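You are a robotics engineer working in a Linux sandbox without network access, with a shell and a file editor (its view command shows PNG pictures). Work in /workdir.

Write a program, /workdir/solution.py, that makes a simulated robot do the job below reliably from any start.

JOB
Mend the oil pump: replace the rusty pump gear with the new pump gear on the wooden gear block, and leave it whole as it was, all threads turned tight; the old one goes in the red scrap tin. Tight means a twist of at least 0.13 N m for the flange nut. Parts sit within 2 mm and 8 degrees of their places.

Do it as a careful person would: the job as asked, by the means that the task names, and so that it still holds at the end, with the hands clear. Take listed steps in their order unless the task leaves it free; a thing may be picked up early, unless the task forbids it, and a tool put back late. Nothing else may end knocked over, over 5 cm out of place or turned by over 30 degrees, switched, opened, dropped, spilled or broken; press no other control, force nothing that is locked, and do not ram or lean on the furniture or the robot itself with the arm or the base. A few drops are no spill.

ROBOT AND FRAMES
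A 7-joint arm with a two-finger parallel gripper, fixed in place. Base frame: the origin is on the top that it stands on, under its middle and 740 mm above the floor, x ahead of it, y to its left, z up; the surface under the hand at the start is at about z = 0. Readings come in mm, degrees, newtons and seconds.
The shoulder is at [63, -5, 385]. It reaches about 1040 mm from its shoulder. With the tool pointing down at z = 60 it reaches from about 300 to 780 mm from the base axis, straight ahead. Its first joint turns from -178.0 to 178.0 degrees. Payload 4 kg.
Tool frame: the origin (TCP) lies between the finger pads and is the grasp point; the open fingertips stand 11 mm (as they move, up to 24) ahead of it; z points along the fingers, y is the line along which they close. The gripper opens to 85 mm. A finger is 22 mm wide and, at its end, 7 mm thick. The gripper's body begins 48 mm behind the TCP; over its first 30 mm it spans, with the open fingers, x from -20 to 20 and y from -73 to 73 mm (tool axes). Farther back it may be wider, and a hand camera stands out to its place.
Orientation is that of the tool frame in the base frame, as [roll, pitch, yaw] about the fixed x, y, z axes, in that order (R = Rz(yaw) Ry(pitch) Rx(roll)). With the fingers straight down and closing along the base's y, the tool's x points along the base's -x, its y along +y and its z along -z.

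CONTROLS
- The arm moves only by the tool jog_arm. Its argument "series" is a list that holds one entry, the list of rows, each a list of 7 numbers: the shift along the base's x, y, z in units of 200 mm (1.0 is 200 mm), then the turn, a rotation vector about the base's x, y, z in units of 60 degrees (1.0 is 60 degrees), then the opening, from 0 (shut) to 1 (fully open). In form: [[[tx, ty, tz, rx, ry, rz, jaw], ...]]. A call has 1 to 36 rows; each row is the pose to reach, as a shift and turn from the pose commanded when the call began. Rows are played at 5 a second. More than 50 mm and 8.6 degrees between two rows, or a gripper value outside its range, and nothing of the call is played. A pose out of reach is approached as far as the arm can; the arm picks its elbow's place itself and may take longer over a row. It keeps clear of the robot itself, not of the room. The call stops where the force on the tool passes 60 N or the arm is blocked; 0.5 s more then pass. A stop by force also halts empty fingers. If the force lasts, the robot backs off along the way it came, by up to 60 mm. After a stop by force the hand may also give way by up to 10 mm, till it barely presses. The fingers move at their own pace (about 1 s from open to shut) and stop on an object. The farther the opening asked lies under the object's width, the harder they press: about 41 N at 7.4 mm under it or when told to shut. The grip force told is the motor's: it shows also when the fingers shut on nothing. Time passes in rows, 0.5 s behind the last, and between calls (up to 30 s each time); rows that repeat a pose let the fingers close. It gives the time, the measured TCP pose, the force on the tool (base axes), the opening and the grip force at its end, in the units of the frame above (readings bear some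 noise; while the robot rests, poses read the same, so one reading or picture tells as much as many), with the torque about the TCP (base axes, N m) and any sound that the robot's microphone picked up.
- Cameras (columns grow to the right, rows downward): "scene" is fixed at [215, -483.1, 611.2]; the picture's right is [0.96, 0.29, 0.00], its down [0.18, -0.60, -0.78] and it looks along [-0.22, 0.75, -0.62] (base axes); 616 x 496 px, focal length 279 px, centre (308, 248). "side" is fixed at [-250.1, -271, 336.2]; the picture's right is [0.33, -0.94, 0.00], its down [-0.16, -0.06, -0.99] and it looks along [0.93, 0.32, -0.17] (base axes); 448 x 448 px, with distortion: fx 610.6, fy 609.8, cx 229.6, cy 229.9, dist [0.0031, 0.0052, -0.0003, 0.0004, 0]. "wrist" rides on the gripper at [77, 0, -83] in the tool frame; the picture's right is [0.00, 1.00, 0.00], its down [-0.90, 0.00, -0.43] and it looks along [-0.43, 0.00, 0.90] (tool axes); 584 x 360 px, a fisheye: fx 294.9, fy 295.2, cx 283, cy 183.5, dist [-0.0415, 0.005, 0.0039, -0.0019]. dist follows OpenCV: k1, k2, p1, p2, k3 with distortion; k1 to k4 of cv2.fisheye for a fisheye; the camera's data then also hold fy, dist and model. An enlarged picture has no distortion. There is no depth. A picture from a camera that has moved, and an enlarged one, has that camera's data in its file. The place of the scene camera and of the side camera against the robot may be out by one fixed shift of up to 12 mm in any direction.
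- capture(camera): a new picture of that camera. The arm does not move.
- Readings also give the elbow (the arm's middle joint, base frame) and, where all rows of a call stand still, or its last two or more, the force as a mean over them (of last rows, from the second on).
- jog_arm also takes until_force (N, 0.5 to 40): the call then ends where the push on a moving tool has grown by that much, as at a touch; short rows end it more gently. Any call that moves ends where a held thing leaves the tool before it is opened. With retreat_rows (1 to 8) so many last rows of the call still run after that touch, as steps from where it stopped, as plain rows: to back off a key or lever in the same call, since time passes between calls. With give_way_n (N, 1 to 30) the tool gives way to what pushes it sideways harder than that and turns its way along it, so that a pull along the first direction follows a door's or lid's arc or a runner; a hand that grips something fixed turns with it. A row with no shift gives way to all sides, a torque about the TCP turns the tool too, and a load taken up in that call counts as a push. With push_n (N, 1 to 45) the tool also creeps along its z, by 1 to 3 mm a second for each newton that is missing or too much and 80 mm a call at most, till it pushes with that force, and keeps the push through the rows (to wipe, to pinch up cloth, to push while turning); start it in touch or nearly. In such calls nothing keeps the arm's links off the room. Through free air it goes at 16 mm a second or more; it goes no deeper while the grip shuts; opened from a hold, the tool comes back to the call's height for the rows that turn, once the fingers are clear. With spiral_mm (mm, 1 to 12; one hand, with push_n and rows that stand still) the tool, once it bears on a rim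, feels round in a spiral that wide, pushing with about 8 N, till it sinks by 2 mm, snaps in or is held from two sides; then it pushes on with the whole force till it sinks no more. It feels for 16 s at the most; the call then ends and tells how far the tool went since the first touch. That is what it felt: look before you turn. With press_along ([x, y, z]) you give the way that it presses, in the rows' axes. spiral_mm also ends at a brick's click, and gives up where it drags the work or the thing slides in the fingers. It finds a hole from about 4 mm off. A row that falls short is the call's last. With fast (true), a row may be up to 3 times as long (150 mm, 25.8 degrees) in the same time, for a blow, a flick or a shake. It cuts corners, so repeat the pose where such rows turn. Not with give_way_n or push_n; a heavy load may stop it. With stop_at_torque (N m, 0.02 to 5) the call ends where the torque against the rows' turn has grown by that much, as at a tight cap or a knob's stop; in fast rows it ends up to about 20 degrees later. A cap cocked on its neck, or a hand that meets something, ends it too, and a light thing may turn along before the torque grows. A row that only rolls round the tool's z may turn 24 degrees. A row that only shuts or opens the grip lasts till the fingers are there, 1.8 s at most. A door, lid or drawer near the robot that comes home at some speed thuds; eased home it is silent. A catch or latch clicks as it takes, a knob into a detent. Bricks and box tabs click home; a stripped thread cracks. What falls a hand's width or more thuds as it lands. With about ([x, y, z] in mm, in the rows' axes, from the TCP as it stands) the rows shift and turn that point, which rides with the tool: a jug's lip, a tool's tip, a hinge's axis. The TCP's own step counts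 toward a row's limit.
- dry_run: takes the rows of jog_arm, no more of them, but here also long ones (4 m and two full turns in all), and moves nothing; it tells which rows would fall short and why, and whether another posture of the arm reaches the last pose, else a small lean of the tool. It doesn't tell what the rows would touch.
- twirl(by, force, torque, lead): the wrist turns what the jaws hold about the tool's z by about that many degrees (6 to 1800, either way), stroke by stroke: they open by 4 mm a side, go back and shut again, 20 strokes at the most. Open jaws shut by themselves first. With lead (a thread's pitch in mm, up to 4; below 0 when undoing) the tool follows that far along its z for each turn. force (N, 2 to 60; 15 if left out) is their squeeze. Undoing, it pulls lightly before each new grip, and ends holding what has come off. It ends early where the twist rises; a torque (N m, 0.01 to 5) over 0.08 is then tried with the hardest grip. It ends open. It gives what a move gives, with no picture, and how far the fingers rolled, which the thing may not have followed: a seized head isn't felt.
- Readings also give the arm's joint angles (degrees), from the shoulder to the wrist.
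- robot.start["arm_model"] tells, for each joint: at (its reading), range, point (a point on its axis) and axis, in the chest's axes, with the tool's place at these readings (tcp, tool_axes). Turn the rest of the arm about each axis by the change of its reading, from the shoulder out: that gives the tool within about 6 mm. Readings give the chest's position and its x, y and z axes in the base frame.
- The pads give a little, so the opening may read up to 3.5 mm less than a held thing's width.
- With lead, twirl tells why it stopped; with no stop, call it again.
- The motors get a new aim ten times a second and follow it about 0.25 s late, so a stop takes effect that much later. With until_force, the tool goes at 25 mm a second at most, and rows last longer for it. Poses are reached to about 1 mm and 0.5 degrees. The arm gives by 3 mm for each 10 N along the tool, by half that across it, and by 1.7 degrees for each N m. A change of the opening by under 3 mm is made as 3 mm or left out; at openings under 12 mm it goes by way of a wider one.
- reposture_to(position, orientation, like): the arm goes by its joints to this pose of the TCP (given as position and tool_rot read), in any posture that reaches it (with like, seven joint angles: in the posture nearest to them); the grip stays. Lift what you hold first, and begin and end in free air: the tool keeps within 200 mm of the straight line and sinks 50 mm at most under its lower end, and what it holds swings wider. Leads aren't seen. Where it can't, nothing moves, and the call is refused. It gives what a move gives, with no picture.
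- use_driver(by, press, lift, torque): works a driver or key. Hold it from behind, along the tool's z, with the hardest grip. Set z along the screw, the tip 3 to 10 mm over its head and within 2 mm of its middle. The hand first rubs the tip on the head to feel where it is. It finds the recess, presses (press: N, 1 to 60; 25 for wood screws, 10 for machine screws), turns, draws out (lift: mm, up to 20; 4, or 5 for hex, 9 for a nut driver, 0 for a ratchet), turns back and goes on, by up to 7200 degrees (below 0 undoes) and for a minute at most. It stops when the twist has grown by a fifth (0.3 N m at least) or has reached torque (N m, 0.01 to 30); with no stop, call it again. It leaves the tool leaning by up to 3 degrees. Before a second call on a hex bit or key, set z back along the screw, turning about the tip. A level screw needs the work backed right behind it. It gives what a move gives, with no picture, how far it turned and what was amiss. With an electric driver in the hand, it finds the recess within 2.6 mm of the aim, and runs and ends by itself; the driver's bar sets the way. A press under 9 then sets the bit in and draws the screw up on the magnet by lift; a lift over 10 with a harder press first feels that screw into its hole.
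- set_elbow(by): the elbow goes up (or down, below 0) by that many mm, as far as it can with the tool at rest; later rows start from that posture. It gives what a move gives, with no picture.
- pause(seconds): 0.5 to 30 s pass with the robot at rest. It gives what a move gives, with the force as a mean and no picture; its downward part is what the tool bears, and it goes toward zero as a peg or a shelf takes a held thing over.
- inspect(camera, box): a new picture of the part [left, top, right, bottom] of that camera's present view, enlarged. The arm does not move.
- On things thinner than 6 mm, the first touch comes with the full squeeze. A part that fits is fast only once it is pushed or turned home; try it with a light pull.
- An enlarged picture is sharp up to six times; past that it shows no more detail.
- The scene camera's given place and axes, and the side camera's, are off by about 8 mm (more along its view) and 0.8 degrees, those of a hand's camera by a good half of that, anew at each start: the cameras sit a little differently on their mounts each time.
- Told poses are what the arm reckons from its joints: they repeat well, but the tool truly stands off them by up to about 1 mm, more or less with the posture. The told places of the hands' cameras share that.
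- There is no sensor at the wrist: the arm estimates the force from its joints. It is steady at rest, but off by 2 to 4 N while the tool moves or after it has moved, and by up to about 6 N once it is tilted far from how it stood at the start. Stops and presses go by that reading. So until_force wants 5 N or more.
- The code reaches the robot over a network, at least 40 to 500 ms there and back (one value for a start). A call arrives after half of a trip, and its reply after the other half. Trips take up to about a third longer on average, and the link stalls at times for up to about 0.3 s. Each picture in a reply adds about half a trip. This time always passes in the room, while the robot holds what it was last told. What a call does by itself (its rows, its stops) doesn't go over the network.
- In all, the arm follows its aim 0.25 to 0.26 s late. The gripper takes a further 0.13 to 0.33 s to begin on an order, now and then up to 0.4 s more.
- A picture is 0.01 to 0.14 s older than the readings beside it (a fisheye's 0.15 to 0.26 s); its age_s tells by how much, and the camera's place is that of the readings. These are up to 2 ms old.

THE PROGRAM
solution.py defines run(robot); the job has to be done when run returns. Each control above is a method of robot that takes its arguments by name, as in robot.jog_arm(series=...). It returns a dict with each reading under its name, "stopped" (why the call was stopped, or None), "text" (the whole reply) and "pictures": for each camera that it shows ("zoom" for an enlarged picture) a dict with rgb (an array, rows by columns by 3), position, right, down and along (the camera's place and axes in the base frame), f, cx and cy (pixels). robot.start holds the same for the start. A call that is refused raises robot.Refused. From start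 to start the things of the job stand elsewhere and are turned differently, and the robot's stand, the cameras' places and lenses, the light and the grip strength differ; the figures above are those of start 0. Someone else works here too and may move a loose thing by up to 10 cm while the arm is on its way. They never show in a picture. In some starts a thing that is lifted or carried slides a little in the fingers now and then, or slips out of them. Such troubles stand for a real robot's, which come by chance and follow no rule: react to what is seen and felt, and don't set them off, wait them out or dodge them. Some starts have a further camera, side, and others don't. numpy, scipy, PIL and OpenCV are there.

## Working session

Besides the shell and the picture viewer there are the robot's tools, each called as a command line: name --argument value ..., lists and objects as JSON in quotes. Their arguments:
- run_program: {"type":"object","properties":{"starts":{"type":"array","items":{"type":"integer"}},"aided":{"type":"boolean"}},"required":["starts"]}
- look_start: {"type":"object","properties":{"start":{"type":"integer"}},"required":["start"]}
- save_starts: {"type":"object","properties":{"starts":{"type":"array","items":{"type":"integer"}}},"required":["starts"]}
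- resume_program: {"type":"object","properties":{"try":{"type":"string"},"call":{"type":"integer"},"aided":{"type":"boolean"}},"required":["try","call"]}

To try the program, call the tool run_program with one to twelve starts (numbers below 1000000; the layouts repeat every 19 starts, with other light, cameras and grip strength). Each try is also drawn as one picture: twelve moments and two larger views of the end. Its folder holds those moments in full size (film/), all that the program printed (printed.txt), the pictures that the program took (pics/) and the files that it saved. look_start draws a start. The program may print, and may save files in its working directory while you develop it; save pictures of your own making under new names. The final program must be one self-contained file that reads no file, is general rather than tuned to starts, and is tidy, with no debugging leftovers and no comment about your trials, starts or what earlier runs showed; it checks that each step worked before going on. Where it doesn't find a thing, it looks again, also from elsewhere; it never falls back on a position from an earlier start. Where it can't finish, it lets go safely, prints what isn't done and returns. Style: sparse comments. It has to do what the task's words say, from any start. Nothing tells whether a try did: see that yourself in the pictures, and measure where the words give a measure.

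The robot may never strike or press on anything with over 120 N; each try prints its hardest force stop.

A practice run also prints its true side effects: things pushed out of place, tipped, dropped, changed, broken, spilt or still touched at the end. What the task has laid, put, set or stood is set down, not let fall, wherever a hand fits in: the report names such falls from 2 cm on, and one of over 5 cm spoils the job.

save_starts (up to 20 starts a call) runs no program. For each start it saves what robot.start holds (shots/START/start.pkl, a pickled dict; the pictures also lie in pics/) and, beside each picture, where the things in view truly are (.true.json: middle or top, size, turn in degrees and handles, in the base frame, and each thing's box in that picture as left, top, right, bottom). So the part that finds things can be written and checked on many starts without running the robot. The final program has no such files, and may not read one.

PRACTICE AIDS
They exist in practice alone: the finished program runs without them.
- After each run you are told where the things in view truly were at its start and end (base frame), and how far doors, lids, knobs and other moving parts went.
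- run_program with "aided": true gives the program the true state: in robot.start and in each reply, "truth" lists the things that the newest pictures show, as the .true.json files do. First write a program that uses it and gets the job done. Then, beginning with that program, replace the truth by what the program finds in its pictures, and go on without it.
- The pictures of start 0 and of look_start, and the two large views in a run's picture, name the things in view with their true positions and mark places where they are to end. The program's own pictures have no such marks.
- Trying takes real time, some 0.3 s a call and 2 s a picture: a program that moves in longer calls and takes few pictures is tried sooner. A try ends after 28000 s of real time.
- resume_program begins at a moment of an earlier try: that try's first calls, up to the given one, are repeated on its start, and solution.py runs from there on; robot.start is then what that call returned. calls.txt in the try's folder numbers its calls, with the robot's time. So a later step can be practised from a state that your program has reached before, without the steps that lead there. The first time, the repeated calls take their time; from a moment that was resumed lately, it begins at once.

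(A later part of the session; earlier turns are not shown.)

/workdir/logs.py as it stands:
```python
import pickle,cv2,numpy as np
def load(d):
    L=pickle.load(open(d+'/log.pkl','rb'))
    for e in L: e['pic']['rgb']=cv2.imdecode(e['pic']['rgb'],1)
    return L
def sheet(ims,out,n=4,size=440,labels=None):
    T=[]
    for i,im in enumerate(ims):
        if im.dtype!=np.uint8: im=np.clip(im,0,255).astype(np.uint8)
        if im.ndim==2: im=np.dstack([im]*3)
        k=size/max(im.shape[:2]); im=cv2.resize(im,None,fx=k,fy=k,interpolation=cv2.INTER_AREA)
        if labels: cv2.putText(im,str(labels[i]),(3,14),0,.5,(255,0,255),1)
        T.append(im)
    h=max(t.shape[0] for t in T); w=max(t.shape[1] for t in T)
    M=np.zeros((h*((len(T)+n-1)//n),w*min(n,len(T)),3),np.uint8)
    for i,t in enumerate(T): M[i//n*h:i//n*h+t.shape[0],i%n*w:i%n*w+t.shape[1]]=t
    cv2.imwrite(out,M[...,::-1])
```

run_program --starts '[108,109,110,111,112,113,114,115]' --aided false

```text
start 108: the program ran to its end; ended at 888 s after 350 calls; force stops 0; side effects: none; picture: runs/039_start108/film.png
truly, at the start (base frame, mm): pump gear middle [133.0, 506.0, 28.0], turned 117.0 degrees; brass wear plate middle [240.0, 630.0, 55.0], turned -90.0 degrees; pump cover middle [240.0, 630.0, 69.0], turned -90.0 degrees; flange nut middle [240.0, 686.0, 82.0], turned -90.0 degrees; flange nut middle [240.0, 574.0, 82.0], turned -90.0 degrees; scrap top [373.0, 466.0, 4.0], turned -97.0 degrees; wooden gear block middle [210.0, 460.0, 13.0], turned -90.0 degrees; distance sleeve middle [190.0, 340.0, 15.0], turned 20.0 degrees; yellow-ringed gear middle [190.0, 255.0, 18.0], turned 9.0 degrees
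truly, at the end (base frame, mm): pump gear middle [240.0, 612.0, 42.0], turned 144.0 degrees; brass wear plate middle [240.0, 631.0, 55.0], turned -90.0 degrees; pump cover middle [240.0, 630.0, 69.0], turned -90.0 degrees; flange nut middle [240.0, 686.0, 82.0], turned 62.0 degrees; flange nut middle [240.0, 574.0, 82.0], turned 60.0 degrees; rusty pump gear middle [374.0, 467.0, 32.0], turned -98.0 degrees; scrap top [373.0, 466.0, 4.0], turned -97.0 degrees; wooden gear block middle [210.0, 460.0, 13.0], turned -90.0 degrees; red scrap tin middle [373.0, 466.0, 18.0], turned -97.0 degrees; black lock washer middle [275.0, 340.0, 19.0], turned 53.0 degrees; distance sleeve middle [190.0, 340.0, 15.0], turned 20.0 degrees; oil pump leaflet middle [557.0, 554.0, 133.0], turned -91.0 degrees; ribbed wooden rest middle [275.0, 840.0, 8.0], turned -90.0 degrees; needle bearing middle [275.0, 255.0, 22.0], turned -79.0 degrees; yellow-ringed gear middle [190.0, 255.0, 18.0], turned 9.0 degrees; left gear board middle [275.0, 255.0, 9.0], turned -90.0 degrees
The pump is mended.

start 109: the program ran to its end; ended at 852 s after 351 calls; force stops 0; side effects: none; picture: runs/039_start109/film.png
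truly, at the start (base frame, mm): pump gear middle [635.0, -333.0, 28.0], turned 73.0 degrees; brass wear plate middle [630.0, -240.0, 55.0], turned 180.0 degrees; pump cover middle [630.0, -240.0, 69.0], turned -180.0 degrees; flange nut middle [686.0, -240.0, 82.0], turned -180.0 degrees; flange nut middle [574.0, -240.0, 82.0], turned -180.0 degrees; scrap top [480.0, -357.0, 4.0], turned -179.0 degrees; wooden gear block middle [460.0, -210.0, 13.0], turned 180.0 degrees; distance sleeve middle [340.0, -190.0, 15.0], turned -70.0 degrees; black lock washer middle [340.0, -275.0, 19.0], turned -37.0 degrees; yellow-ringed gear middle [255.0, -190.0, 18.0], turned -81.0 degrees
truly, at the end (base frame, mm): pump gear middle [612.0, -240.0, 42.0], turned 123.0 degrees; brass wear plate middle [630.0, -240.0, 55.0], turned -180.0 degrees; pump cover middle [630.0, -241.0, 69.0], turned 180.0 degrees; flange nut middle [686.0, -240.0, 82.0], turned -26.0 degrees; flange nut middle [574.0, -240.0, 82.0], turned -24.0 degrees; rusty pump gear middle [479.0, -356.0, 32.0], turned -179.0 degrees; scrap top [480.0, -358.0, 4.0], turned -179.0 degrees; wooden gear block middle [460.0, -210.0, 13.0], turned 180.0 degrees; red scrap tin middle [480.0, -358.0, 18.0], turned -179.0 degrees; black lock washer middle [340.0, -275.0, 19.0], turned -37.0 degrees; distance sleeve middle [340.0, -190.0, 15.0], turned -70.0 degrees; oil pump leaflet middle [572.0, -544.0, 133.0], turned -178.0 degrees; ribbed wooden rest middle [840.0, -275.0, 8.0], turned 180.0 degrees; needle bearing middle [255.0, -275.0, 22.0], turned -169.0 degrees; yellow-ringed gear middle [255.0, -190.0, 18.0], turned -81.0 degrees; left gear board middle [255.0, -275.0, 9.0], turned 180.0 degrees
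The pump is mended.

start 110: the program ran to its end; ended at 883 s after 356 calls; force stops 0; side effects: none; picture: runs/039_start110/film.png
truly, at the start (base frame, mm): pump gear middle [122.0, 363.0, 22.0], turned -128.0 degrees; brass wear plate middle [240.0, 530.0, 55.0], turned -90.0 degrees; pump cover middle [240.0, 530.0, 69.0], turned -90.0 degrees; flange nut middle [240.0, 586.0, 82.0], turned -90.0 degrees; flange nut middle [240.0, 474.0, 82.0], turned -90.0 degrees; scrap top [322.0, 364.0, 4.0], turned -84.0 degrees; red scrap tin middle [322.0, 364.0, 18.0], turned -84.0 degrees; wooden gear block middle [216.0, 375.0, 13.0], turned -97.0 degrees; oil pump leaflet middle [549.0, 609.0, 133.0], turned -96.0 degrees; black lock washer middle [275.0, 240.0, 19.0], turned 53.0 degrees; red-ringed gear middle [360.0, 155.0, 22.0], turned -68.0 degrees; distance sleeve middle [190.0, 240.0, 15.0], turned 20.0 degrees; needle bearing middle [275.0, 155.0, 22.0], turned -79.0 degrees; left gear board middle [275.0, 155.0, 9.0], turned -90.0 degrees; yellow-ringed gear middle [190.0, 155.0, 18.0], turned 9.0 degrees; mainshaft nut middle [360.0, 70.0, 16.0], turned -90.0 degrees
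truly, at the end (base frame, mm): pump gear middle [240.0, 513.0, 42.0], turned 37.0 degrees; brass wear plate middle [240.0, 531.0, 55.0], turned -90.0 degrees; pump cover middle [240.0, 531.0, 69.0], turned -90.0 degrees; flange nut middle [240.0, 586.0, 82.0], turned 59.0 degrees; flange nut middle [240.0, 474.0, 82.0], turned 59.0 degrees; rusty pump gear middle [322.0, 364.0, 32.0], turned -88.0 degrees; scrap top [322.0, 364.0, 4.0], turned -84.0 degrees; wooden gear block middle [216.0, 375.0, 13.0], turned -97.0 degrees; red scrap tin middle [322.0, 364.0, 18.0], turned -84.0 degrees; black lock washer middle [275.0, 240.0, 19.0], turned 53.0 degrees; distance sleeve middle [190.0, 240.0, 15.0], turned 20.0 degrees; ribbed wooden rest middle [275.0, 740.0, 8.0], turned -90.0 degrees; oil pump leaflet middle [549.0, 609.0, 133.0], turned -96.0 degrees; needle bearing middle [275.0, 155.0, 22.0], turned -79.0 degrees; yellow-ringed gear middle [190.0, 155.0, 18.0], turned 9.0 degrees; left gear board middle [275.0, 155.0, 9.0], turned -90.0 degrees
The pump is mended.

start 111: the program ran to its end; ended at 874 s after 378 calls; force stops 0; side effects: none; picture: runs/039_start111/film.png
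truly, at the start (base frame, mm): pump gear middle [513.0, 380.0, 28.0], turned -155.0 degrees; brass wear plate middle [615.0, 276.0, 55.0], turned -135.0 degrees; pump cover middle [615.0, 276.0, 69.0], turned -135.0 degrees; flange nut middle [655.0, 315.0, 82.0], turned -135.0 degrees; flange nut middle [576.0, 236.0, 82.0], turned -135.0 degrees; scrap top [596.0, 83.0, 4.0], turned -171.0 degrees; wooden gear block middle [474.0, 177.0, 13.0], turned -135.0 degrees; distance sleeve middle [375.0, 106.0, 15.0], turned -25.0 degrees; black lock washer middle [435.0, 46.0, 19.0], turned 8.0 degrees; red scrap tin middle [596.0, 83.0, 18.0], turned -171.0 degrees; yellow-ringed gear middle [315.0, 46.0, 18.0], turned -36.0 degrees; needle bearing middle [375.0, -14.0, 22.0], turned -124.0 degrees
truly, at the end (base frame, mm): pump gear middle [603.0, 263.0, 42.0], turned -153.0 degrees; brass wear plate middle [615.0, 276.0, 55.0], turned -135.0 degrees; pump cover middle [616.0, 276.0, 69.0], turned -135.0 degrees; flange nut middle [655.0, 315.0, 82.0], turned 18.0 degrees; flange nut middle [576.0, 236.0, 82.0], turned 18.0 degrees; rusty pump gear middle [596.0, 84.0, 32.0], turned -135.0 degrees; scrap top [596.0, 83.0, 4.0], turned -171.0 degrees; wooden gear block middle [474.0, 177.0, 13.0], turned -135.0 degrees; red scrap tin middle [596.0, 83.0, 18.0], turned -171.0 degrees; black lock washer middle [435.0, 46.0, 19.0], turned 8.0 degrees; distance sleeve middle [375.0, 106.0, 15.0], turned -25.0 degrees; ribbed wooden rest middle [789.0, 399.0, 8.0], turned -135.0 degrees; oil pump leaflet middle [903.0, 100.0, 133.0], turned -134.0 degrees; needle bearing middle [375.0, -14.0, 22.0], turned -124.0 degrees; yellow-ringed gear middle [315.0, 46.0,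 18.0], turned -36.0 degrees; left gear board middle [375.0, -14.0, 9.0], turned -135.0 degrees
The pump is mended.

start 112: the program ran to its end; ended at 796 s after 362 calls; force stops 0; side effects: none; picture: runs/039_start112/film.png
truly, at the start (base frame, mm): pump gear middle [372.0, 85.0, 28.0], turned 130.0 degrees; brass wear plate middle [270.0, 240.0, 55.0], turned 0.0 degrees; pump cover middle [270.0, 240.0, 69.0], turned 0.0 degrees; flange nut middle [214.0, 240.0, 82.0], turned 0.0 degrees; flange nut middle [326.0, 240.0, 82.0], turned 0.0 degrees; scrap top [414.0, 343.0, 4.0], turned -13.0 degrees; oil pump leaflet middle [280.0, 542.0, 133.0], turned -4.0 degrees; red scrap tin middle [414.0, 343.0, 18.0], turned -13.0 degrees; wooden gear block middle [440.0, 210.0, 13.0], turned 0.0 degrees; ribbed wooden rest middle [60.0, 275.0, 8.0], turned 0.0 degrees
truly, at the end (base frame, mm): pump gear middle [288.0, 240.0, 42.0], turned 125.0 degrees; brass wear plate middle [270.0, 240.0, 55.0], turned 0.0 degrees; pump cover middle [271.0, 240.0, 69.0], turned 0.0 degrees; flange nut middle [214.0, 240.0, 82.0], turned 150.0 degrees; flange nut middle [326.0, 240.0, 82.0], turned 175.0 degrees; rusty pump gear middle [414.0, 343.0, 32.0], turned 15.0 degrees; scrap top [414.0, 343.0, 4.0], turned -13.0 degrees; ribbed wooden rest middle [60.0, 275.0, 8.0], turned 0.0 degrees; red scrap tin middle [414.0, 343.0, 18.0], turned -13.0 degrees; wooden gear block middle [440.0, 210.0, 13.0], turned 0.0 degrees; oil pump leaflet middle [280.0, 542.0, 133.0], turned -4.0 degrees; black lock washer middle [560.0, 275.0, 19.0], turned 143.0 degrees; distance sleeve middle [560.0, 190.0, 15.0], turned 110.0 degrees
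The pump is mended.

start 113: the program ran to its end; ended at 871 s after 364 calls; force stops 0; side effects: none; picture: runs/039_start113/film.png
truly, at the start (base frame, mm): pump gear middle [297.0, 55.0, 28.0], turned 136.0 degrees; brass wear plate middle [270.0, 190.0, 55.0], turned 0.0 degrees; pump cover middle [270.0, 190.0, 69.0], turned 0.0 degrees; flange nut middle [214.0, 190.0, 82.0], turned 0.0 degrees; flange nut middle [326.0, 190.0, 82.0], turned 0.0 degrees; scrap top [435.0, 290.0, 4.0], turned 0.0 degrees; distance sleeve middle [560.0, 140.0, 15.0], turned 110.0 degrees; wooden gear block middle [440.0, 160.0, 13.0], turned 0.0 degrees; yellow-ringed gear middle [645.0, 140.0, 18.0], turned 99.0 degrees; black lock washer middle [560.0, 225.0, 19.0], turned 143.0 degrees
truly, at the end (base frame, mm): pump gear middle [288.0, 190.0, 42.0], turned 125.0 degrees; brass wear plate middle [270.0, 190.0, 55.0], turned 0.0 degrees; pump cover middle [270.0, 190.0, 69.0], turned 0.0 degrees; flange nut middle [214.0, 190.0, 82.0], turned 140.0 degrees; flange nut middle [326.0, 190.0, 82.0], turned 155.0 degrees; rusty pump gear middle [435.0, 289.0, 32.0], turned 16.0 degrees; scrap top [435.0, 290.0, 4.0], turned 0.0 degrees; oil pump leaflet middle [238.0, 458.0, 133.0], turned 1.0 degrees; ribbed wooden rest middle [60.0, 225.0, 8.0], turned 0.0 degrees; wooden gear block middle [440.0, 160.0, 13.0], turned 0.0 degrees; red scrap tin middle [435.0, 290.0, 18.0], turned 0.0 degrees; black lock washer middle [560.0, 225.0, 19.0], turned 143.0 degrees; distance sleeve middle [560.0, 140.0, 15.0], turned 110.0 degrees
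The pump is mended.

start 114: the program ran to its end; ended at 711 s after 334 calls; force stops 0; side effects: none; picture: runs/039_start114/film.png
truly, at the start (base frame, mm): pump gear middle [325.0, 103.0, 28.0], turned 9.0 degrees; brass wear plate middle [474.0, 134.0, 55.0], turned -135.0 degrees; pump cover middle [474.0, 134.0, 69.0], turned -135.0 degrees; flange nut middle [513.0, 174.0, 82.0], turned -135.0 degrees; flange nut middle [434.0, 95.0, 82.0], turned -135.0 degrees; scrap top [512.0, 3.0, 4.0], turned -141.0 degrees; ribbed wooden rest middle [647.0, 258.0, 8.0], turned -135.0 degrees
truly, at the end (base frame, mm): pump gear middle [461.0, 122.0, 42.0], turned 26.0 degrees; brass wear plate middle [474.0, 134.0, 55.0], turned -135.0 degrees; pump cover middle [474.0, 135.0, 69.0], turned -135.0 degrees; flange nut middle [513.0, 174.0, 82.0], turned 10.0 degrees; flange nut middle [434.0, 95.0, 82.0], turned 51.0 degrees; rusty pump gear middle [513.0, 3.0, 32.0], turned -134.0 degrees; scrap top [512.0, 3.0, 4.0], turned -141.0 degrees; wooden gear block middle [332.0, 35.0, 13.0], turned -135.0 degrees; red scrap tin middle [512.0, 3.0, 18.0], turned -141.0 degrees; black lock washer middle [293.0, -96.0, 19.0], turned 8.0 degrees; distance sleeve middle [233.0, -35.0, 15.0], turned -25.0 degrees; oil pump leaflet middle [617.0, -171.0, 133.0], turned -136.0 degrees; ribbed wooden rest middle [647.0, 258.0, 8.0], turned -135.0 degrees; needle bearing middle [233.0, -156.0, 22.0], turned -124.0 degrees; yellow-ringed gear middle [173.0, -95.0, 18.0], turned -36.0 degrees; left gear board middle [233.0, -156.0, 9.0], turned -135.0 degrees
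The pump is mended.

start 115: the program ran to its end; ended at 789 s after 328 calls; force stops 0; side effects: none; picture: runs/039_start115/film.png
truly, at the start (base frame, mm): pump gear middle [128.0, 494.0, 28.0], turned 63.0 degrees; brass wear plate middle [240.0, 630.0, 55.0], turned -90.0 degrees; pump cover middle [240.0, 630.0, 69.0], turned -90.0 degrees; flange nut middle [240.0, 686.0, 82.0], turned -90.0 degrees; flange nut middle [240.0, 574.0, 82.0], turned -90.0 degrees; scrap top [348.0, 471.0, 4.0], turned -91.0 degrees; red-ringed gear middle [360.0, 255.0, 22.0], turned -68.0 degrees; black lock washer middle [275.0, 340.0, 19.0], turned 53.0 degrees; red scrap tin middle [348.0, 471.0, 18.0], turned -91.0 degrees; oil pump leaflet middle [523.0, 584.0, 133.0], turned -90.0 degrees; needle bearing middle [275.0, 255.0, 22.0], turned -79.0 degrees; left gear board middle [275.0, 255.0, 9.0], turned -90.0 degrees; mainshaft nut middle [360.0, 170.0, 16.0], turned -90.0 degrees; wooden gear block middle [210.0, 460.0, 13.0], turned -90.0 degrees; distance sleeve middle [190.0, 340.0, 15.0], turned 20.0 degrees; grooved shift sleeve middle [275.0, 170.0, 21.0], turned -35.0 degrees
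truly, at the end (base frame, mm): pump gear middle [240.0, 612.0, 42.0], turned 72.0 degrees; brass wear plate middle [240.0, 630.0, 55.0], turned -90.0 degrees; pump cover middle [240.0, 630.0, 69.0], turned -90.0 degrees; flange nut middle [240.0, 686.0, 82.0], turned 62.0 degrees; flange nut middle [240.0, 574.0, 82.0], turned 61.0 degrees; rusty pump gear middle [349.0, 472.0, 32.0], turned -90.0 degrees; scrap top [348.0, 471.0, 4.0], turned -91.0 degrees; wooden gear block middle [210.0, 460.0, 13.0], turned -90.0 degrees; red scrap tin middle [348.0, 471.0, 18.0], turned -91.0 degrees; oil pump leaflet middle [523.0, 584.0, 133.0], turned -90.0 degrees; black lock washer middle [275.0, 340.0, 19.0], turned 53.0 degrees; distance sleeve middle [190.0, 340.0, 15.0], turned 20.0 degrees; ribbed wooden rest middle [275.0, 840.0, 8.0], turned -90.0 degrees; needle bearing middle [275.0, 255.0, 22.0], turned -79.0 degrees; yellow-ringed gear middle [190.0, 255.0, 18.0], turned 9.0 degrees; left gear board middle [275.0, 255.0, 9.0], turned -90.0 degrees
The pump is mended.
```

```bash
cd /workdir && ls runs/039_start108 && for s in 108 109 110 111 112 113 114 115; do echo == $s; grep -n -i -E "twirl|left the|thud" runs/039_start$s/calls.txt | cut -c1-260; done
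```

```text
calls.txt
film
film.png
pics
printed.txt
solution.py
== 108
295:295 718.8 s twirl
345:345 880.5 s twirl
== 109
296:296 689.4 s twirl
346:346 845.3 s twirl
== 110
295:295 701.0 s twirl
351:351 875.7 s twirl
== 111
326:326 698.2 s twirl
373:373 867.3 s twirl
== 112
307:307 636.7 s twirl
357:357 789.4 s twirl
== 113
306:306 663.0 s twirl
356:356 845.6 s twirl
== 114
279:279 565.0 s twirl
329:329 705.7 s twirl
== 115
276:276 619.2 s twirl
323:323 783.0 s twirl
```

View /workdir/runs/039_start108/film.png

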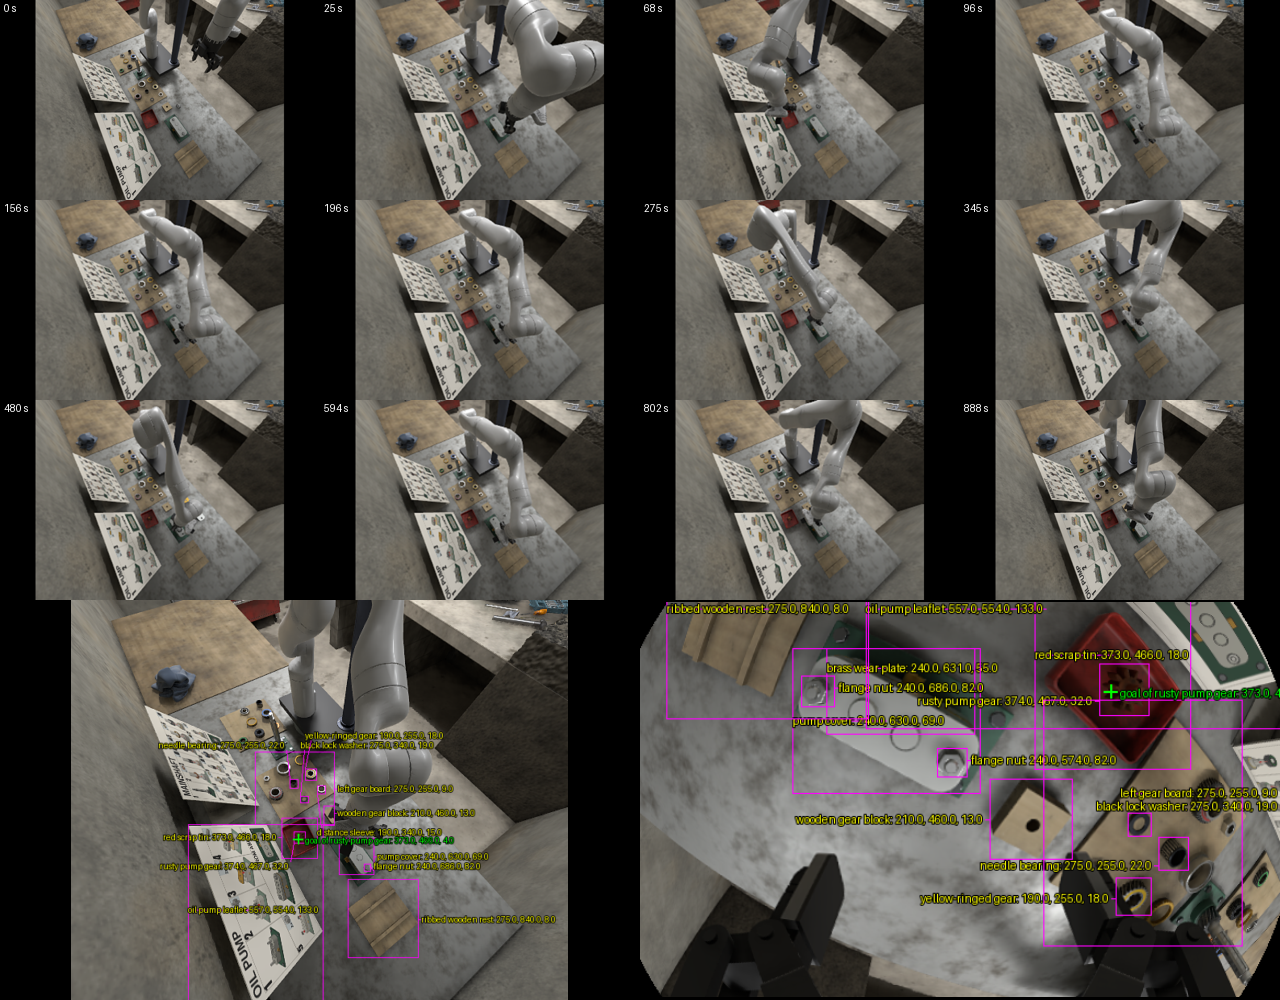

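run_program --starts '[116,117,118,119,120,121,122,123]' --aided false

```text
start 116: the program ran to its end; ended at 864 s after 365 calls; force stops 0; side effects: none; picture: runs/040_start116/film.png
truly, at the start (base frame, mm): pump gear middle [428.0, 302.0, 28.0], turned -159.0 degrees; brass wear plate middle [615.0, 276.0, 55.0], turned -135.0 degrees; pump cover middle [615.0, 276.0, 69.0], turned -135.0 degrees; flange nut middle [655.0, 315.0, 82.0], turned -135.0 degrees; flange nut middle [576.0, 236.0, 82.0], turned -135.0 degrees; scrap top [557.0, 104.0, 4.0], turned 40.0 degrees; red-ringed gear middle [435.0, -74.0, 22.0], turned -113.0 degrees; black lock washer middle [435.0, 46.0, 19.0], turned 8.0 degrees; needle bearing middle [375.0, -14.0, 22.0], turned -124.0 degrees; red scrap tin middle [557.0, 104.0, 18.0], turned 40.0 degrees; mainshaft nut middle [375.0, -134.0, 16.0], turned -135.0 degrees; left gear board middle [375.0, -14.0, 9.0], turned -135.0 degrees; grooved shift sleeve middle [315.0, -74.0, 21.0], turned -80.0 degrees; distance sleeve middle [375.0, 106.0, 15.0], turned -25.0 degrees; wooden gear block middle [474.0, 177.0, 13.0], turned -135.0 degrees; yellow-ringed gear middle [315.0, 46.0, 18.0], turned -36.0 degrees
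truly, at the end (base frame, mm): pump gear middle [603.0, 263.0, 42.0], turned -153.0 degrees; brass wear plate middle [615.0, 276.0, 55.0], turned -135.0 degrees; pump cover middle [615.0, 276.0, 69.0], turned -135.0 degrees; flange nut middle [655.0, 315.0, 82.0], turned 15.0 degrees; flange nut middle [576.0, 236.0, 82.0], turned 15.0 degrees; rusty pump gear middle [557.0, 105.0, 32.0], turned -132.0 degrees; scrap top [557.0, 104.0, 4.0], turned 40.0 degrees; wooden gear block middle [474.0, 177.0, 13.0], turned -135.0 degrees; red scrap tin middle [557.0, 104.0, 18.0], turned 40.0 degrees; black lock washer middle [435.0, 46.0, 19.0], turned 8.0 degrees; distance sleeve middle [375.0, 106.0, 15.0], turned -25.0 degrees; oil pump leaflet middle [871.0, 124.0, 133.0], turned -146.0 degrees; ribbed wooden rest middle [789.0, 399.0, 8.0], turned -135.0 degrees; needle bearing middle [375.0, -14.0, 22.0], turned -124.0 degrees; yellow-ringed gear middle [315.0, 46.0, 18.0], turned -36.0 degrees; left gear board middle [375.0, -14.0, 9.0], turned -135.0 degrees
The pump is mended.

start 117: the program ran to its end; ended at 794 s after 381 calls; force stops 0; side effects: none; picture: runs/040_start117/film.png
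truly, at the start (base frame, mm): pump gear middle [224.0, 397.0, 20.0], turned -38.0 degrees; brass wear plate middle [92.0, 361.0, 55.0], turned 45.0 degrees; pump cover middle [92.0, 361.0, 69.0], turned 45.0 degrees; flange nut middle [52.0, 321.0, 82.0], turned 45.0 degrees; flange nut middle [131.0, 400.0, 82.0], turned 45.0 degrees; scrap top [158.0, 538.0, 4.0], turned 46.0 degrees; wooden gear block middle [285.0, 449.0, 13.0], turned 39.0 degrees; distance sleeve middle [332.0, 530.0, 15.0], turned 155.0 degrees; yellow-ringed gear middle [392.0, 591.0, 18.0], turned 144.0 degrees; black lock washer middle [272.0, 590.0, 19.0], turned -172.0 degrees; brass synchro ring middle [452.0, 651.0, 20.0], turned 78.0 degrees; needle bearing middle [332.0, 651.0, 22.0], turned 56.0 degrees; left gear board middle [332.0, 651.0, 9.0], turned 45.0 degrees; red scrap tin middle [158.0, 538.0, 18.0], turned 46.0 degrees
truly, at the end (base frame, mm): pump gear middle [104.0, 373.0, 42.0], turned -117.0 degrees; brass wear plate middle [92.0, 361.0, 55.0], turned 45.0 degrees; pump cover middle [91.0, 361.0, 69.0], turned 45.0 degrees; flange nut middle [52.0, 321.0, 82.0], turned -165.0 degrees; flange nut middle [131.0, 400.0, 82.0], turned -172.0 degrees; rusty pump gear middle [158.0, 537.0, 32.0], turned 59.0 degrees; scrap top [158.0, 538.0, 4.0], turned 46.0 degrees; ribbed wooden rest middle [-81.0, 237.0, 8.0], turned 45.0 degrees; red scrap tin middle [158.0, 538.0, 18.0], turned 46.0 degrees; oil pump leaflet middle [-83.0, 598.0, 133.0], turned 49.0 degrees; wooden gear block middle [285.0, 449.0, 13.0], turned 39.0 degrees; black lock washer middle [272.0, 590.0, 19.0], turned -172.0 degrees; distance sleeve middle [332.0, 530.0, 15.0], turned 155.0 degrees
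The pump is mended.

start 118: the program ran to its end; ended at 752 s after 336 calls; force stops 0; side effects: none; picture: runs/040_start118/film.png
truly, at the start (base frame, mm): pump gear middle [354.0, 558.0, 28.0], turned 17.0 degrees; brass wear plate middle [240.0, 530.0, 55.0], turned -90.0 degrees; pump cover middle [240.0, 530.0, 69.0], turned -90.0 degrees; flange nut middle [240.0, 586.0, 82.0], turned -90.0 degrees; flange nut middle [240.0, 474.0, 82.0], turned -90.0 degrees; scrap top [365.0, 428.0, 4.0], turned -91.0 degrees; oil pump leaflet middle [538.0, 469.0, 133.0], turned -93.0 degrees; red scrap tin middle [365.0, 428.0, 18.0], turned -91.0 degrees; black lock washer middle [275.0, 240.0, 19.0], turned 53.0 degrees; red-ringed gear middle [360.0, 155.0, 22.0], turned -68.0 degrees; needle bearing middle [275.0, 155.0, 22.0], turned -79.0 degrees; wooden gear block middle [210.0, 360.0, 13.0], turned -90.0 degrees; left gear board middle [275.0, 155.0, 9.0], turned -90.0 degrees; distance sleeve middle [190.0, 240.0, 15.0], turned 20.0 degrees; mainshaft nut middle [360.0, 70.0, 16.0], turned -90.0 degrees; yellow-ringed gear middle [190.0, 155.0, 18.0], turned 9.0 degrees
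truly, at the end (base frame, mm): pump gear middle [240.0, 512.0, 42.0], turned 37.0 degrees; brass wear plate middle [240.0, 530.0, 55.0], turned -90.0 degrees; pump cover middle [240.0, 530.0, 69.0], turned -90.0 degrees; flange nut middle [240.0, 586.0, 82.0], turned 61.0 degrees; flange nut middle [240.0, 474.0, 82.0], turned 61.0 degrees; rusty pump gear middle [364.0, 428.0, 32.0], turned -88.0 degrees; scrap top [365.0, 428.0, 4.0], turned -91.0 degrees; wooden gear block middle [210.0, 360.0, 13.0], turned -90.0 degrees; red scrap tin middle [365.0, 428.0, 18.0], turned -91.0 degrees; black lock washer middle [275.0, 240.0, 19.0], turned 53.0 degrees; distance sleeve middle [190.0, 240.0, 15.0], turned 20.0 degrees; oil pump leaflet middle [538.0, 469.0, 133.0], turned -93.0 degrees; ribbed wooden rest middle [275.0, 740.0, 8.0], turned -90.0 degrees; needle bearing middle [275.0, 155.0, 22.0], turned -79.0 degrees; yellow-ringed gear middle [190.0, 155.0, 18.0], turned 9.0 degrees; left gear board middle [275.0, 155.0, 9.0], turned -90.0 degrees
The pump is mended.

start 119: the program ran to its end; ended at 760 s after 331 calls; force stops 0; side effects: none; picture: runs/040_start119/film.png
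truly, at the start (base frame, mm): pump gear middle [509.0, 281.0, 28.0], turned -51.0 degrees; brass wear plate middle [545.0, 205.0, 55.0], turned -135.0 degrees; pump cover middle [545.0, 205.0, 69.0], turned -135.0 degrees; flange nut middle [584.0, 245.0, 82.0], turned -135.0 degrees; flange nut middle [505.0, 165.0, 82.0], turned -135.0 degrees; scrap top [484.0, 23.0, 4.0], turned -136.0 degrees; wooden gear block middle [403.0, 106.0, 13.0], turned -135.0 degrees; ribbed wooden rest middle [718.0, 329.0, 8.0], turned -135.0 degrees
truly, at the end (base frame, mm): pump gear middle [532.0, 192.0, 42.0], turned -45.0 degrees; brass wear plate middle [545.0, 204.0, 55.0], turned -135.0 degrees; pump cover middle [545.0, 205.0, 69.0], turned -135.0 degrees; flange nut middle [584.0, 245.0, 82.0], turned 12.0 degrees; flange nut middle [505.0, 165.0, 82.0], turned 13.0 degrees; rusty pump gear middle [484.0, 22.0, 32.0], turned -136.0 degrees; scrap top [484.0, 23.0, 4.0], turned -136.0 degrees; wooden gear block middle [403.0, 106.0, 13.0], turned -135.0 degrees; red scrap tin middle [484.0, 23.0, 18.0], turned -136.0 degrees; black lock washer middle [364.0, -25.0, 19.0], turned 8.0 degrees; distance sleeve middle [304.0, 35.0, 15.0], turned -25.0 degrees; ribbed wooden rest middle [718.0, 329.0, 8.0], turned -135.0 degrees; oil pump leaflet middle [826.0, 61.0, 133.0], turned -138.0 degrees; needle bearing middle [304.0, -85.0, 22.0], turned -124.0 degrees; yellow-ringed gear middle [244.0, -25.0, 18.0], turned -36.0 degrees; left gear board middle [304.0, -85.0, 9.0], turned -135.0 degrees
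The pump is mended.

start 120: the program ran to its end; ended at 766 s after 319 calls; force stops 0; side effects: none; picture: runs/040_start120/film.png
truly, at the start (base frame, mm): pump gear middle [442.0, 231.0, 28.0], turned 141.0 degrees; brass wear plate middle [545.0, 205.0, 55.0], turned -135.0 degrees; pump cover middle [545.0, 205.0, 69.0], turned -135.0 degrees; flange nut middle [584.0, 245.0, 82.0], turned -135.0 degrees; flange nut middle [505.0, 165.0, 82.0], turned -135.0 degrees; scrap top [522.0, -11.0, 4.0], turned -140.0 degrees; wooden gear block middle [403.0, 106.0, 13.0], turned -135.0 degrees; ribbed wooden rest middle [718.0, 329.0, 8.0], turned -135.0 degrees; distance sleeve middle [304.0, 35.0, 15.0], turned -25.0 degrees; red scrap tin middle [522.0, -11.0, 18.0], turned -140.0 degrees; black lock washer middle [364.0, -25.0, 19.0], turned 8.0 degrees
truly, at the end (base frame, mm): pump gear middle [532.0, 192.0, 42.0], turned 135.0 degrees; brass wear plate middle [545.0, 205.0, 55.0], turned -135.0 degrees; pump cover middle [544.0, 205.0, 69.0], turned -135.0 degrees; flange nut middle [584.0, 245.0, 82.0], turned 14.0 degrees; flange nut middle [505.0, 165.0, 82.0], turned 13.0 degrees; rusty pump gear middle [523.0, -12.0, 32.0], turned -141.0 degrees; scrap top [522.0, -11.0, 4.0], turned -140.0 degrees; wooden gear block middle [403.0, 106.0, 13.0], turned -135.0 degrees; red scrap tin middle [522.0, -11.0, 18.0], turned -140.0 degrees; black lock washer middle [364.0, -25.0, 19.0], turned 8.0 degrees; distance sleeve middle [304.0, 35.0, 15.0], turned -25.0 degrees; ribbed wooden rest middle [718.0, 329.0, 8.0], turned -135.0 degrees; oil pump leaflet middle [800.0, 20.0, 133.0], turned -133.0 degrees; needle bearing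 middle [304.0, -85.0, 22.0], turned -124.0 degrees; yellow-ringed gear middle [244.0, -25.0, 18.0], turned -36.0 degrees; left gear board middle [304.0, -85.0, 9.0], turned -135.0 degrees
The pump is mended.

start 121: the program ran to its end; ended at 476 s after 263 calls; force stops 0; side effects: none; picture: runs/040_start121/film.png
truly, at the start (base frame, mm): pump gear middle [149.0, 574.0, 28.0], turned 116.0 degrees; brass wear plate middle [240.0, 630.0, 55.0], turned -90.0 degrees; pump cover middle [240.0, 630.0, 69.0], turned -90.0 degrees; flange nut middle [240.0, 686.0, 82.0], turned -90.0 degrees; flange nut middle [240.0, 574.0, 82.0], turned -90.0 degrees; scrap top [332.0, 469.0, 4.0], turned -78.0 degrees; red scrap tin middle [332.0, 469.0, 18.0], turned -78.0 degrees; black lock washer middle [275.0, 340.0, 19.0], turned 53.0 degrees; wooden gear block middle [210.0, 460.0, 13.0], turned -90.0 degrees; red-ringed gear middle [360.0, 255.0, 22.0], turned -68.0 degrees; needle bearing middle [275.0, 255.0, 22.0], turned -79.0 degrees; distance sleeve middle [190.0, 340.0, 15.0], turned 20.0 degrees; left gear board middle [275.0, 255.0, 9.0], turned -90.0 degrees; yellow-ringed gear middle [190.0, 255.0, 18.0], turned 9.0 degrees; mainshaft nut middle [360.0, 170.0, 16.0], turned -90.0 degrees; grooved shift sleeve middle [275.0, 170.0, 21.0], turned -35.0 degrees
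truly, at the end (base frame, mm): pump gear middle [240.0, 648.0, 42.0], turned -90.0 degrees; pump gear middle [149.0, 574.0, 28.0], turned 116.0 degrees; brass wear plate middle [70.0, 390.0, 3.0], turned -90.0 degrees; pump cover middle [40.0, 600.0, 11.0], turned -90.0 degrees; flange nut middle [121.0, 660.0, 6.0], turned 91.0 degrees; flange nut middle [110.0, 499.0, 6.0], turned 90.0 degrees; rusty pump gear middle [350.0, 591.0, 28.0], turned 55.0 degrees; scrap top [332.0, 469.0, 4.0], turned -78.0 degrees; red scrap tin middle [332.0, 469.0, 18.0], turned -78.0 degrees; wooden gear block middle [210.0, 460.0, 13.0], turned -90.0 degrees; black lock washer middle [275.0, 340.0, 19.0], turned 53.0 degrees; distance sleeve middle [190.0, 340.0, 15.0], turned 20.0 degrees; red-ringed gear middle [360.0, 255.0, 22.0], turned -68.0 degrees; needle bearing middle [275.0, 255.0, 22.0], turned -79.0 degrees; left gear board middle [275.0, 255.0, 9.0], turned -90.0 degrees; yellow-ringed gear middle [190.0, 255.0, 18.0], turned 9.0 degrees
Stopped: the rusty gear could not be set into the tin. Not done: scrapping the rusty gear, fitting the new gear, fitting the wear plate, fitting the cover, tightening the first nut, tightening the second nut.

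start 122: the program ran to its end; ended at 698 s after 334 calls; force stops 0; side effects: none; picture: runs/040_start122/film.png
truly, at the start (base frame, mm): pump gear middle [333.0, 155.0, 28.0], turned -108.0 degrees; brass wear plate middle [320.0, 240.0, 55.0], turned 0.0 degrees; pump cover middle [320.0, 240.0, 69.0], turned 0.0 degrees; flange nut middle [264.0, 240.0, 82.0], turned 0.0 degrees; flange nut middle [376.0, 240.0, 82.0], turned 0.0 degrees; scrap top [464.0, 357.0, 4.0], turned -8.0 degrees; oil pump leaflet middle [269.0, 535.0, 133.0], turned 2.0 degrees; red scrap tin middle [464.0, 357.0, 18.0], turned -8.0 degrees; ribbed wooden rest middle [110.0, 275.0, 8.0], turned 0.0 degrees; wooden gear block middle [490.0, 210.0, 13.0], turned 0.0 degrees; black lock washer middle [610.0, 275.0, 19.0], turned 143.0 degrees
truly, at the end (base frame, mm): pump gear middle [338.0, 240.0, 42.0], turned -161.0 degrees; brass wear plate middle [320.0, 240.0, 55.0], turned 0.0 degrees; pump cover middle [320.0, 240.0, 69.0], turned 0.0 degrees; flange nut middle [264.0, 240.0, 82.0], turned 151.0 degrees; flange nut middle [376.0, 240.0, 82.0], turned 147.0 degrees; rusty pump gear middle [466.0, 359.0, 32.0], turned 19.0 degrees; scrap top [464.0, 357.0, 4.0], turned -8.0 degrees; ribbed wooden rest middle [110.0, 275.0, 8.0], turned 0.0 degrees; wooden gear block middle [490.0, 210.0, 13.0], turned 0.0 degrees; red scrap tin middle [464.0, 357.0, 18.0], turned -8.0 degrees; oil pump leaflet middle [269.0, 535.0, 133.0], turned 2.0 degrees; black lock washer middle [610.0, 275.0, 19.0], turned 143.0 degrees; distance sleeve middle [610.0, 190.0, 15.0], turned 110.0 degrees
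The pump is mended.

start 123: the program ran to its end; ended at 848 s after 383 calls; force stops 0; side effects: none; picture: runs/040_start123/film.png
truly, at the start (base frame, mm): pump gear middle [537.0, -96.0, 28.0], turned -92.0 degrees; brass wear plate middle [630.0, -240.0, 55.0], turned 180.0 degrees; pump cover middle [630.0, -240.0, 69.0], turned -180.0 degrees; flange nut middle [686.0, -240.0, 82.0], turned -180.0 degrees; flange nut middle [574.0, -240.0, 82.0], turned -180.0 degrees; scrap top [464.0, -340.0, 4.0], turned -178.0 degrees; wooden gear block middle [460.0, -210.0, 13.0], turned 180.0 degrees; distance sleeve middle [340.0, -190.0, 15.0], turned -70.0 degrees; red scrap tin middle [464.0, -340.0, 18.0], turned -178.0 degrees; black lock washer middle [340.0, -275.0, 19.0], turned -37.0 degrees; yellow-ringed gear middle [255.0, -190.0, 18.0], turned -81.0 degrees; needle bearing middle [255.0, -275.0, 22.0], turned -169.0 degrees
truly, at the end (base frame, mm): pump gear middle [612.0, -240.0, 42.0], turned -90.0 degrees; brass wear plate middle [630.0, -240.0, 55.0], turned -180.0 degrees; pump cover middle [631.0, -240.0, 69.0], turned 180.0 degrees; flange nut middle [686.0, -240.0, 82.0], turned -26.0 degrees; flange nut middle [574.0, -240.0, 82.0], turned -26.0 degrees; rusty pump gear middle [463.0, -340.0, 32.0], turned -179.0 degrees; scrap top [464.0, -340.0, 4.0], turned -178.0 degrees; wooden gear block middle [460.0, -218.0, 13.0], turned 173.0 degrees; red scrap tin middle [464.0, -340.0, 18.0], turned -178.0 degrees; black lock washer middle [340.0, -275.0, 19.0], turned -37.0 degrees; distance sleeve middle [340.0, -190.0, 15.0], turned -70.0 degrees; ribbed wooden rest middle [840.0, -275.0, 8.0], turned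 180.0 degrees; oil pump leaflet middle [733.0, -524.0, 133.0], turned 179.0 degrees; needle bearing middle [255.0, -275.0, 22.0], turned -169.0 degrees; yellow-ringed gear middle [255.0, -190.0, 18.0], turned -81.0 degrees; left gear board middle [255.0, -275.0, 9.0], turned 180.0 degrees
The pump is mended.
```

```bash
cd /workdir && ls shots | tr '\n' ' '; python - <<'E'
import json,glob,os
for d in sorted(glob.glob('shots/*'),key=lambda s:int(s.split('/')[1])):
    g=b=None
    for f in glob.glob(d+'/pics/*.true.json'):
        t=json.load(open(f))
        t=t if isinstance(t,list) else t.get('things',t)
        for o in t:
            if o.get('name')=='pump gear': g=o
            if o.get('name')=='wooden gear block': b=o
    print(d, g and g.get('middle'), b and b.get('middle'), b and b.get('size'))
E
```

```text
0 1 10 11 12 13 14 15 16 17 18 2 3 4 5 6 7 8 9 shots/0 None None None
shots/1 None None [60.0, 60.0, 26.0]
shots/2 None None [60.0, 60.0, 26.0]
shots/3 None None [60.0, 60.0, 26.0]
shots/4 None None [60.0, 60.0, 26.0]
shots/5 None None [60.0, 60.0, 26.0]
shots/6 None None None
shots/7 None None [60.0, 60.0, 26.0]
shots/8 None None [60.0, 60.0, 26.0]
shots/9 None None [60.0, 60.0, 26.0]
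shots/10 None None [60.0, 60.0, 26.0]
shots/11 None None None
shots/12 None None None
shots/13 None None [60.0, 60.0, 26.0]
shots/14 None None None
shots/15 None None None
shots/16 None None None
shots/17 None None [60.0, 60.0, 26.0]
shots/18 None None [60.0, 60.0, 26.0]
```

```bash
cd /workdir && sed -n 185,265p runs/040_start121/calls.txt | awk '{printf "%s | ", $0} END {print ""}'; ls runs/040_start121/pics | tail -30 | tr '\n' ' '; cat mont.py; cat pic.py
```

```text
185 368.5 s jog_arm | 186 368.6 s inspect | 187 369.5 s dry_run | 188 371.5 s jog_arm | 189 371.6 s inspect | 190 374.2 s jog_arm | 191 374.2 s inspect | 192 377.3 s jog_arm | 193 377.4 s inspect | 194 381.0 s jog_arm | 195 381.1 s inspect | 196 386.1 s jog_arm | 197 386.2 s inspect | 198 386.3 s inspect | 199 386.4 s inspect | 200 386.5 s inspect | 201 388.9 s jog_arm | 202 389.0 s inspect | 203 389.1 s inspect | 204 389.2 s inspect | 205 389.4 s inspect | 206 391.8 s jog_arm | 207 391.8 s inspect | 208 391.9 s inspect | 209 392.1 s inspect | 210 392.2 s inspect | 211 398.9 s jog_arm | 212 398.9 s inspect | 213 402.5 s jog_arm | 214 402.6 s inspect | 215 408.2 s dry_run | 216 412.1 s jog_arm | 217 412.1 s inspect | 218 413.2 s jog_arm | 219 414.8 s jog_arm | 220 416.4 s jog_arm | 221 416.6 s dry_run | 222 422.7 s jog_arm | 223 423.9 s jog_arm | 224 425.4 s jog_arm | 225 426.6 s jog_arm | 226 427.8 s jog_arm | 227 431.1 s jog_arm | 228 431.1 s inspect | 229 434.7 s jog_arm | 230 434.8 s inspect | 231 435.2 s dry_run | 232 437.6 s jog_arm | 233 437.6 s inspect | 234 438.8 s jog_arm | 235 440.3 s jog_arm | 236 441.7 s jog_arm | 237 444.9 s jog_arm | 238 445.0 s inspect | 239 445.6 s dry_run | 240 447.4 s jog_arm | 241 448.6 s jog_arm | 242 450.1 s jog_arm | 243 451.4 s jog_arm | 244 452.6 s jog_arm | 245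 455.0 s jog_arm | 246 455.0 s inspect | 247 455.6 s dry_run | 248 457.6 s jog_arm | 249 457.7 s inspect | 250 458.8 s jog_arm | 251 460.3 s jog_arm | 252 461.5 s jog_arm | 253 464.1 s jog_arm | 254 464.1 s inspect | 255 464.8 s dry_run | 256 466.7 s jog_arm | 257 468.0 s jog_arm | 258 469.6 s jog_arm | 259 470.7 s jog_arm | 260 471.9 s jog_arm | 261 474.3 s jog_arm | 262 474.3 s inspect | 263 475.7 s jog_arm | 
243_zoom.json 243_zoom.png 244_zoom.json 244_zoom.png 245_zoom.json 245_zoom.png 246_zoom.json 246_zoom.png 249_zoom.json 249_zoom.png 251_zoom.json 251_zoom.png 254_zoom.json 254_zoom.png 266_zoom.json 266_zoom.png 268_zoom.json 268_zoom.png 271_zoom.json 271_zoom.png 277_zoom.json 277_zoom.png 285_zoom.json 285_zoom.png 288_zoom.json 288_zoom.png 293_zoom.json 293_zoom.png 302_zoom.json 302_zoom.png import sys
from PIL import Image
def mont(files,out,n=3,scale=1.0):
    ims=[Image.open(f).convert('RGB') for f in files]
    if scale!=1: ims=[i.resize((int(i.width*scale),int(i.height*scale)),Image.LANCZOS) for i in ims]
    w=max(i.width for i in ims); h=max(i.height for i in ims)
    M=Image.new('RGB',(w*min(n,len(ims)),h*((len(ims)+n-1)//n)))
    for i,im in enumerate(ims): M.paste(im,((i%n)*w,(i//n)*h))
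    M.save(out)
if __name__=='__main__':
    mont(sys.argv[4:],sys.argv[1],int(sys.argv[2]),float(sys.argv[3]))
"""pic.py run:call ... -> v/a.png"""
import sys,pickle,cv2
from logs import sheet
ims=[];C={}
for a in sys.argv[1:]:
    d,i=a.split(':'); L=C.setdefault(d,None) or pickle.load(open('runs/%s/log.pkl'%d,'rb')); C[d]=L
    i=int(i)
    while not L[i][2].get('pictures'): i-=1
    ims.append(cv2.imdecode(list(L[i][2]['pictures'].values())[0]['rgb'],1))
n=min(len(ims),4); sheet(ims,'v/a.png',n,400 if n>2 else 520)
```

View /workdir/runs/040_start121/film.png

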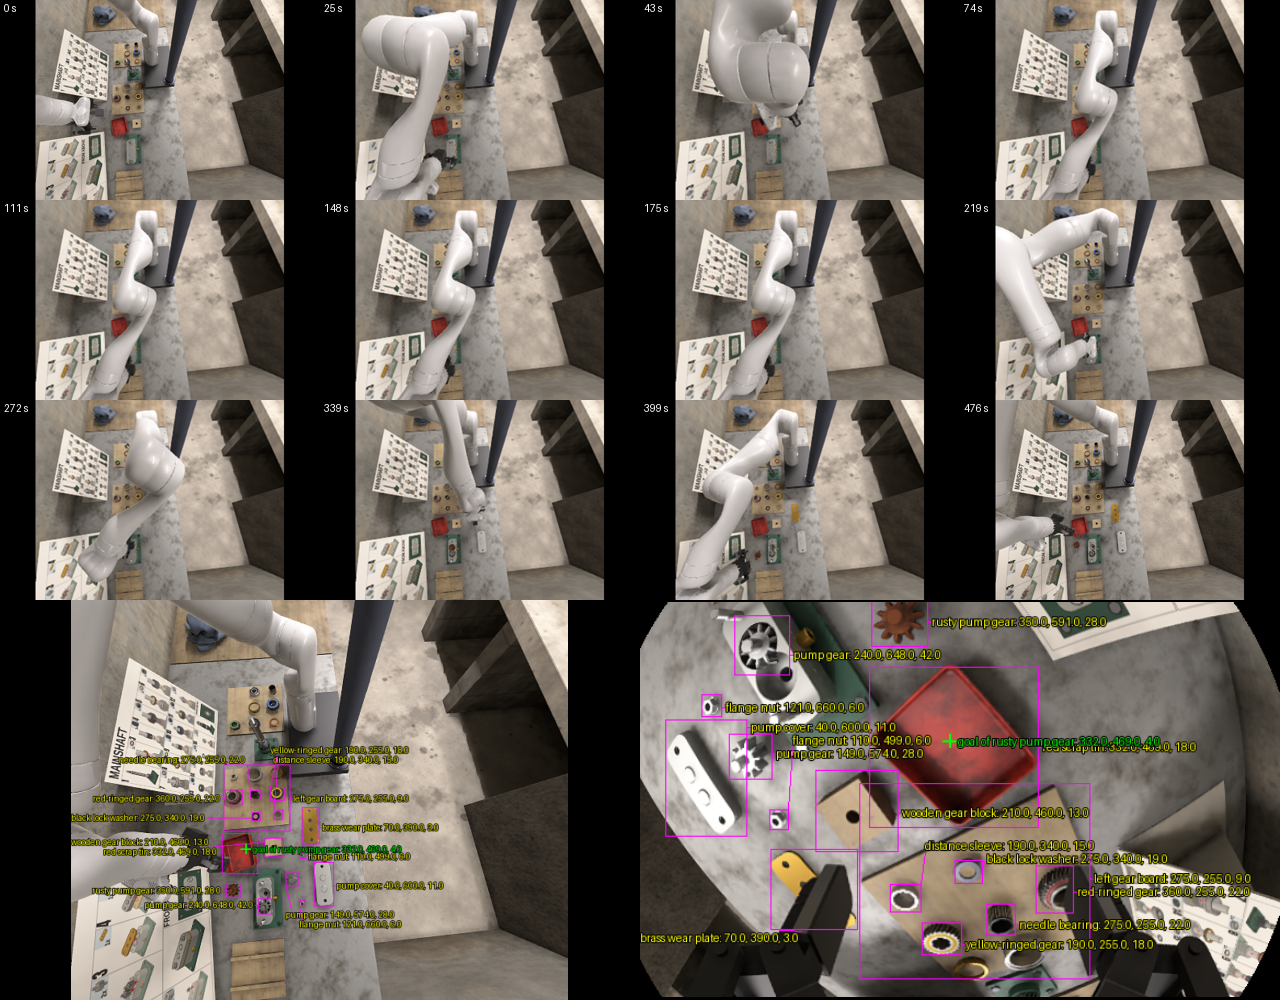

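```bash
cd /workdir && P=runs/040_start121/pics; ls $P | grep png | sed -n '40,75p' | tr '\n' ' '; python mont.py v/a.png 4 0.55 $P/277_zoom.png $P/293_zoom.png $P/285_zoom.png $P/302_zoom.png; python -c "
from PIL import Image
print(Image.open('$P/277_zoom.png').size)"; sed -n 160,186p runs/040_start121/calls.txt | awk '{printf "%s | ", $0} END {print ""}'
```

```text
192_zoom.png 204_zoom.png 207_zoom.png 213_zoom.png 221_zoom.png 224_zoom.png 226_zoom.png 229_zoom.png 231_zoom.png 233_zoom.png 234_zoom.png 235_zoom.png 236_zoom.png 238_zoom.png 239_zoom.png 240_zoom.png 241_zoom.png 243_zoom.png 244_zoom.png 245_zoom.png 246_zoom.png 249_zoom.png 251_zoom.png 254_zoom.png 266_zoom.png 268_zoom.png 271_zoom.png 277_zoom.png 285_zoom.png 288_zoom.png 293_zoom.png 302_zoom.png (584, 584)
160 331.8 s jog_arm | 161 333.3 s jog_arm | 162 335.2 s jog_arm | 163 335.3 s dry_run | 164 339.1 s jog_arm | 165 341.6 s jog_arm | 166 343.1 s jog_arm | 167 344.5 s jog_arm | 168 345.6 s jog_arm | 169 348.8 s jog_arm | 170 348.9 s inspect | 171 349.1 s dry_run | 172 350.7 s jog_arm | 173 350.8 s inspect | 174 351.9 s jog_arm | 175 353.4 s jog_arm | 176 354.8 s jog_arm | 177 358.0 s jog_arm | 178 358.1 s inspect | 179 358.9 s dry_run | 180 360.8 s jog_arm | 181 362.1 s jog_arm | 182 363.6 s jog_arm | 183 365.0 s jog_arm | 184 366.2 s jog_arm | 185 368.5 s jog_arm | 186 368.6 s inspect | 
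```

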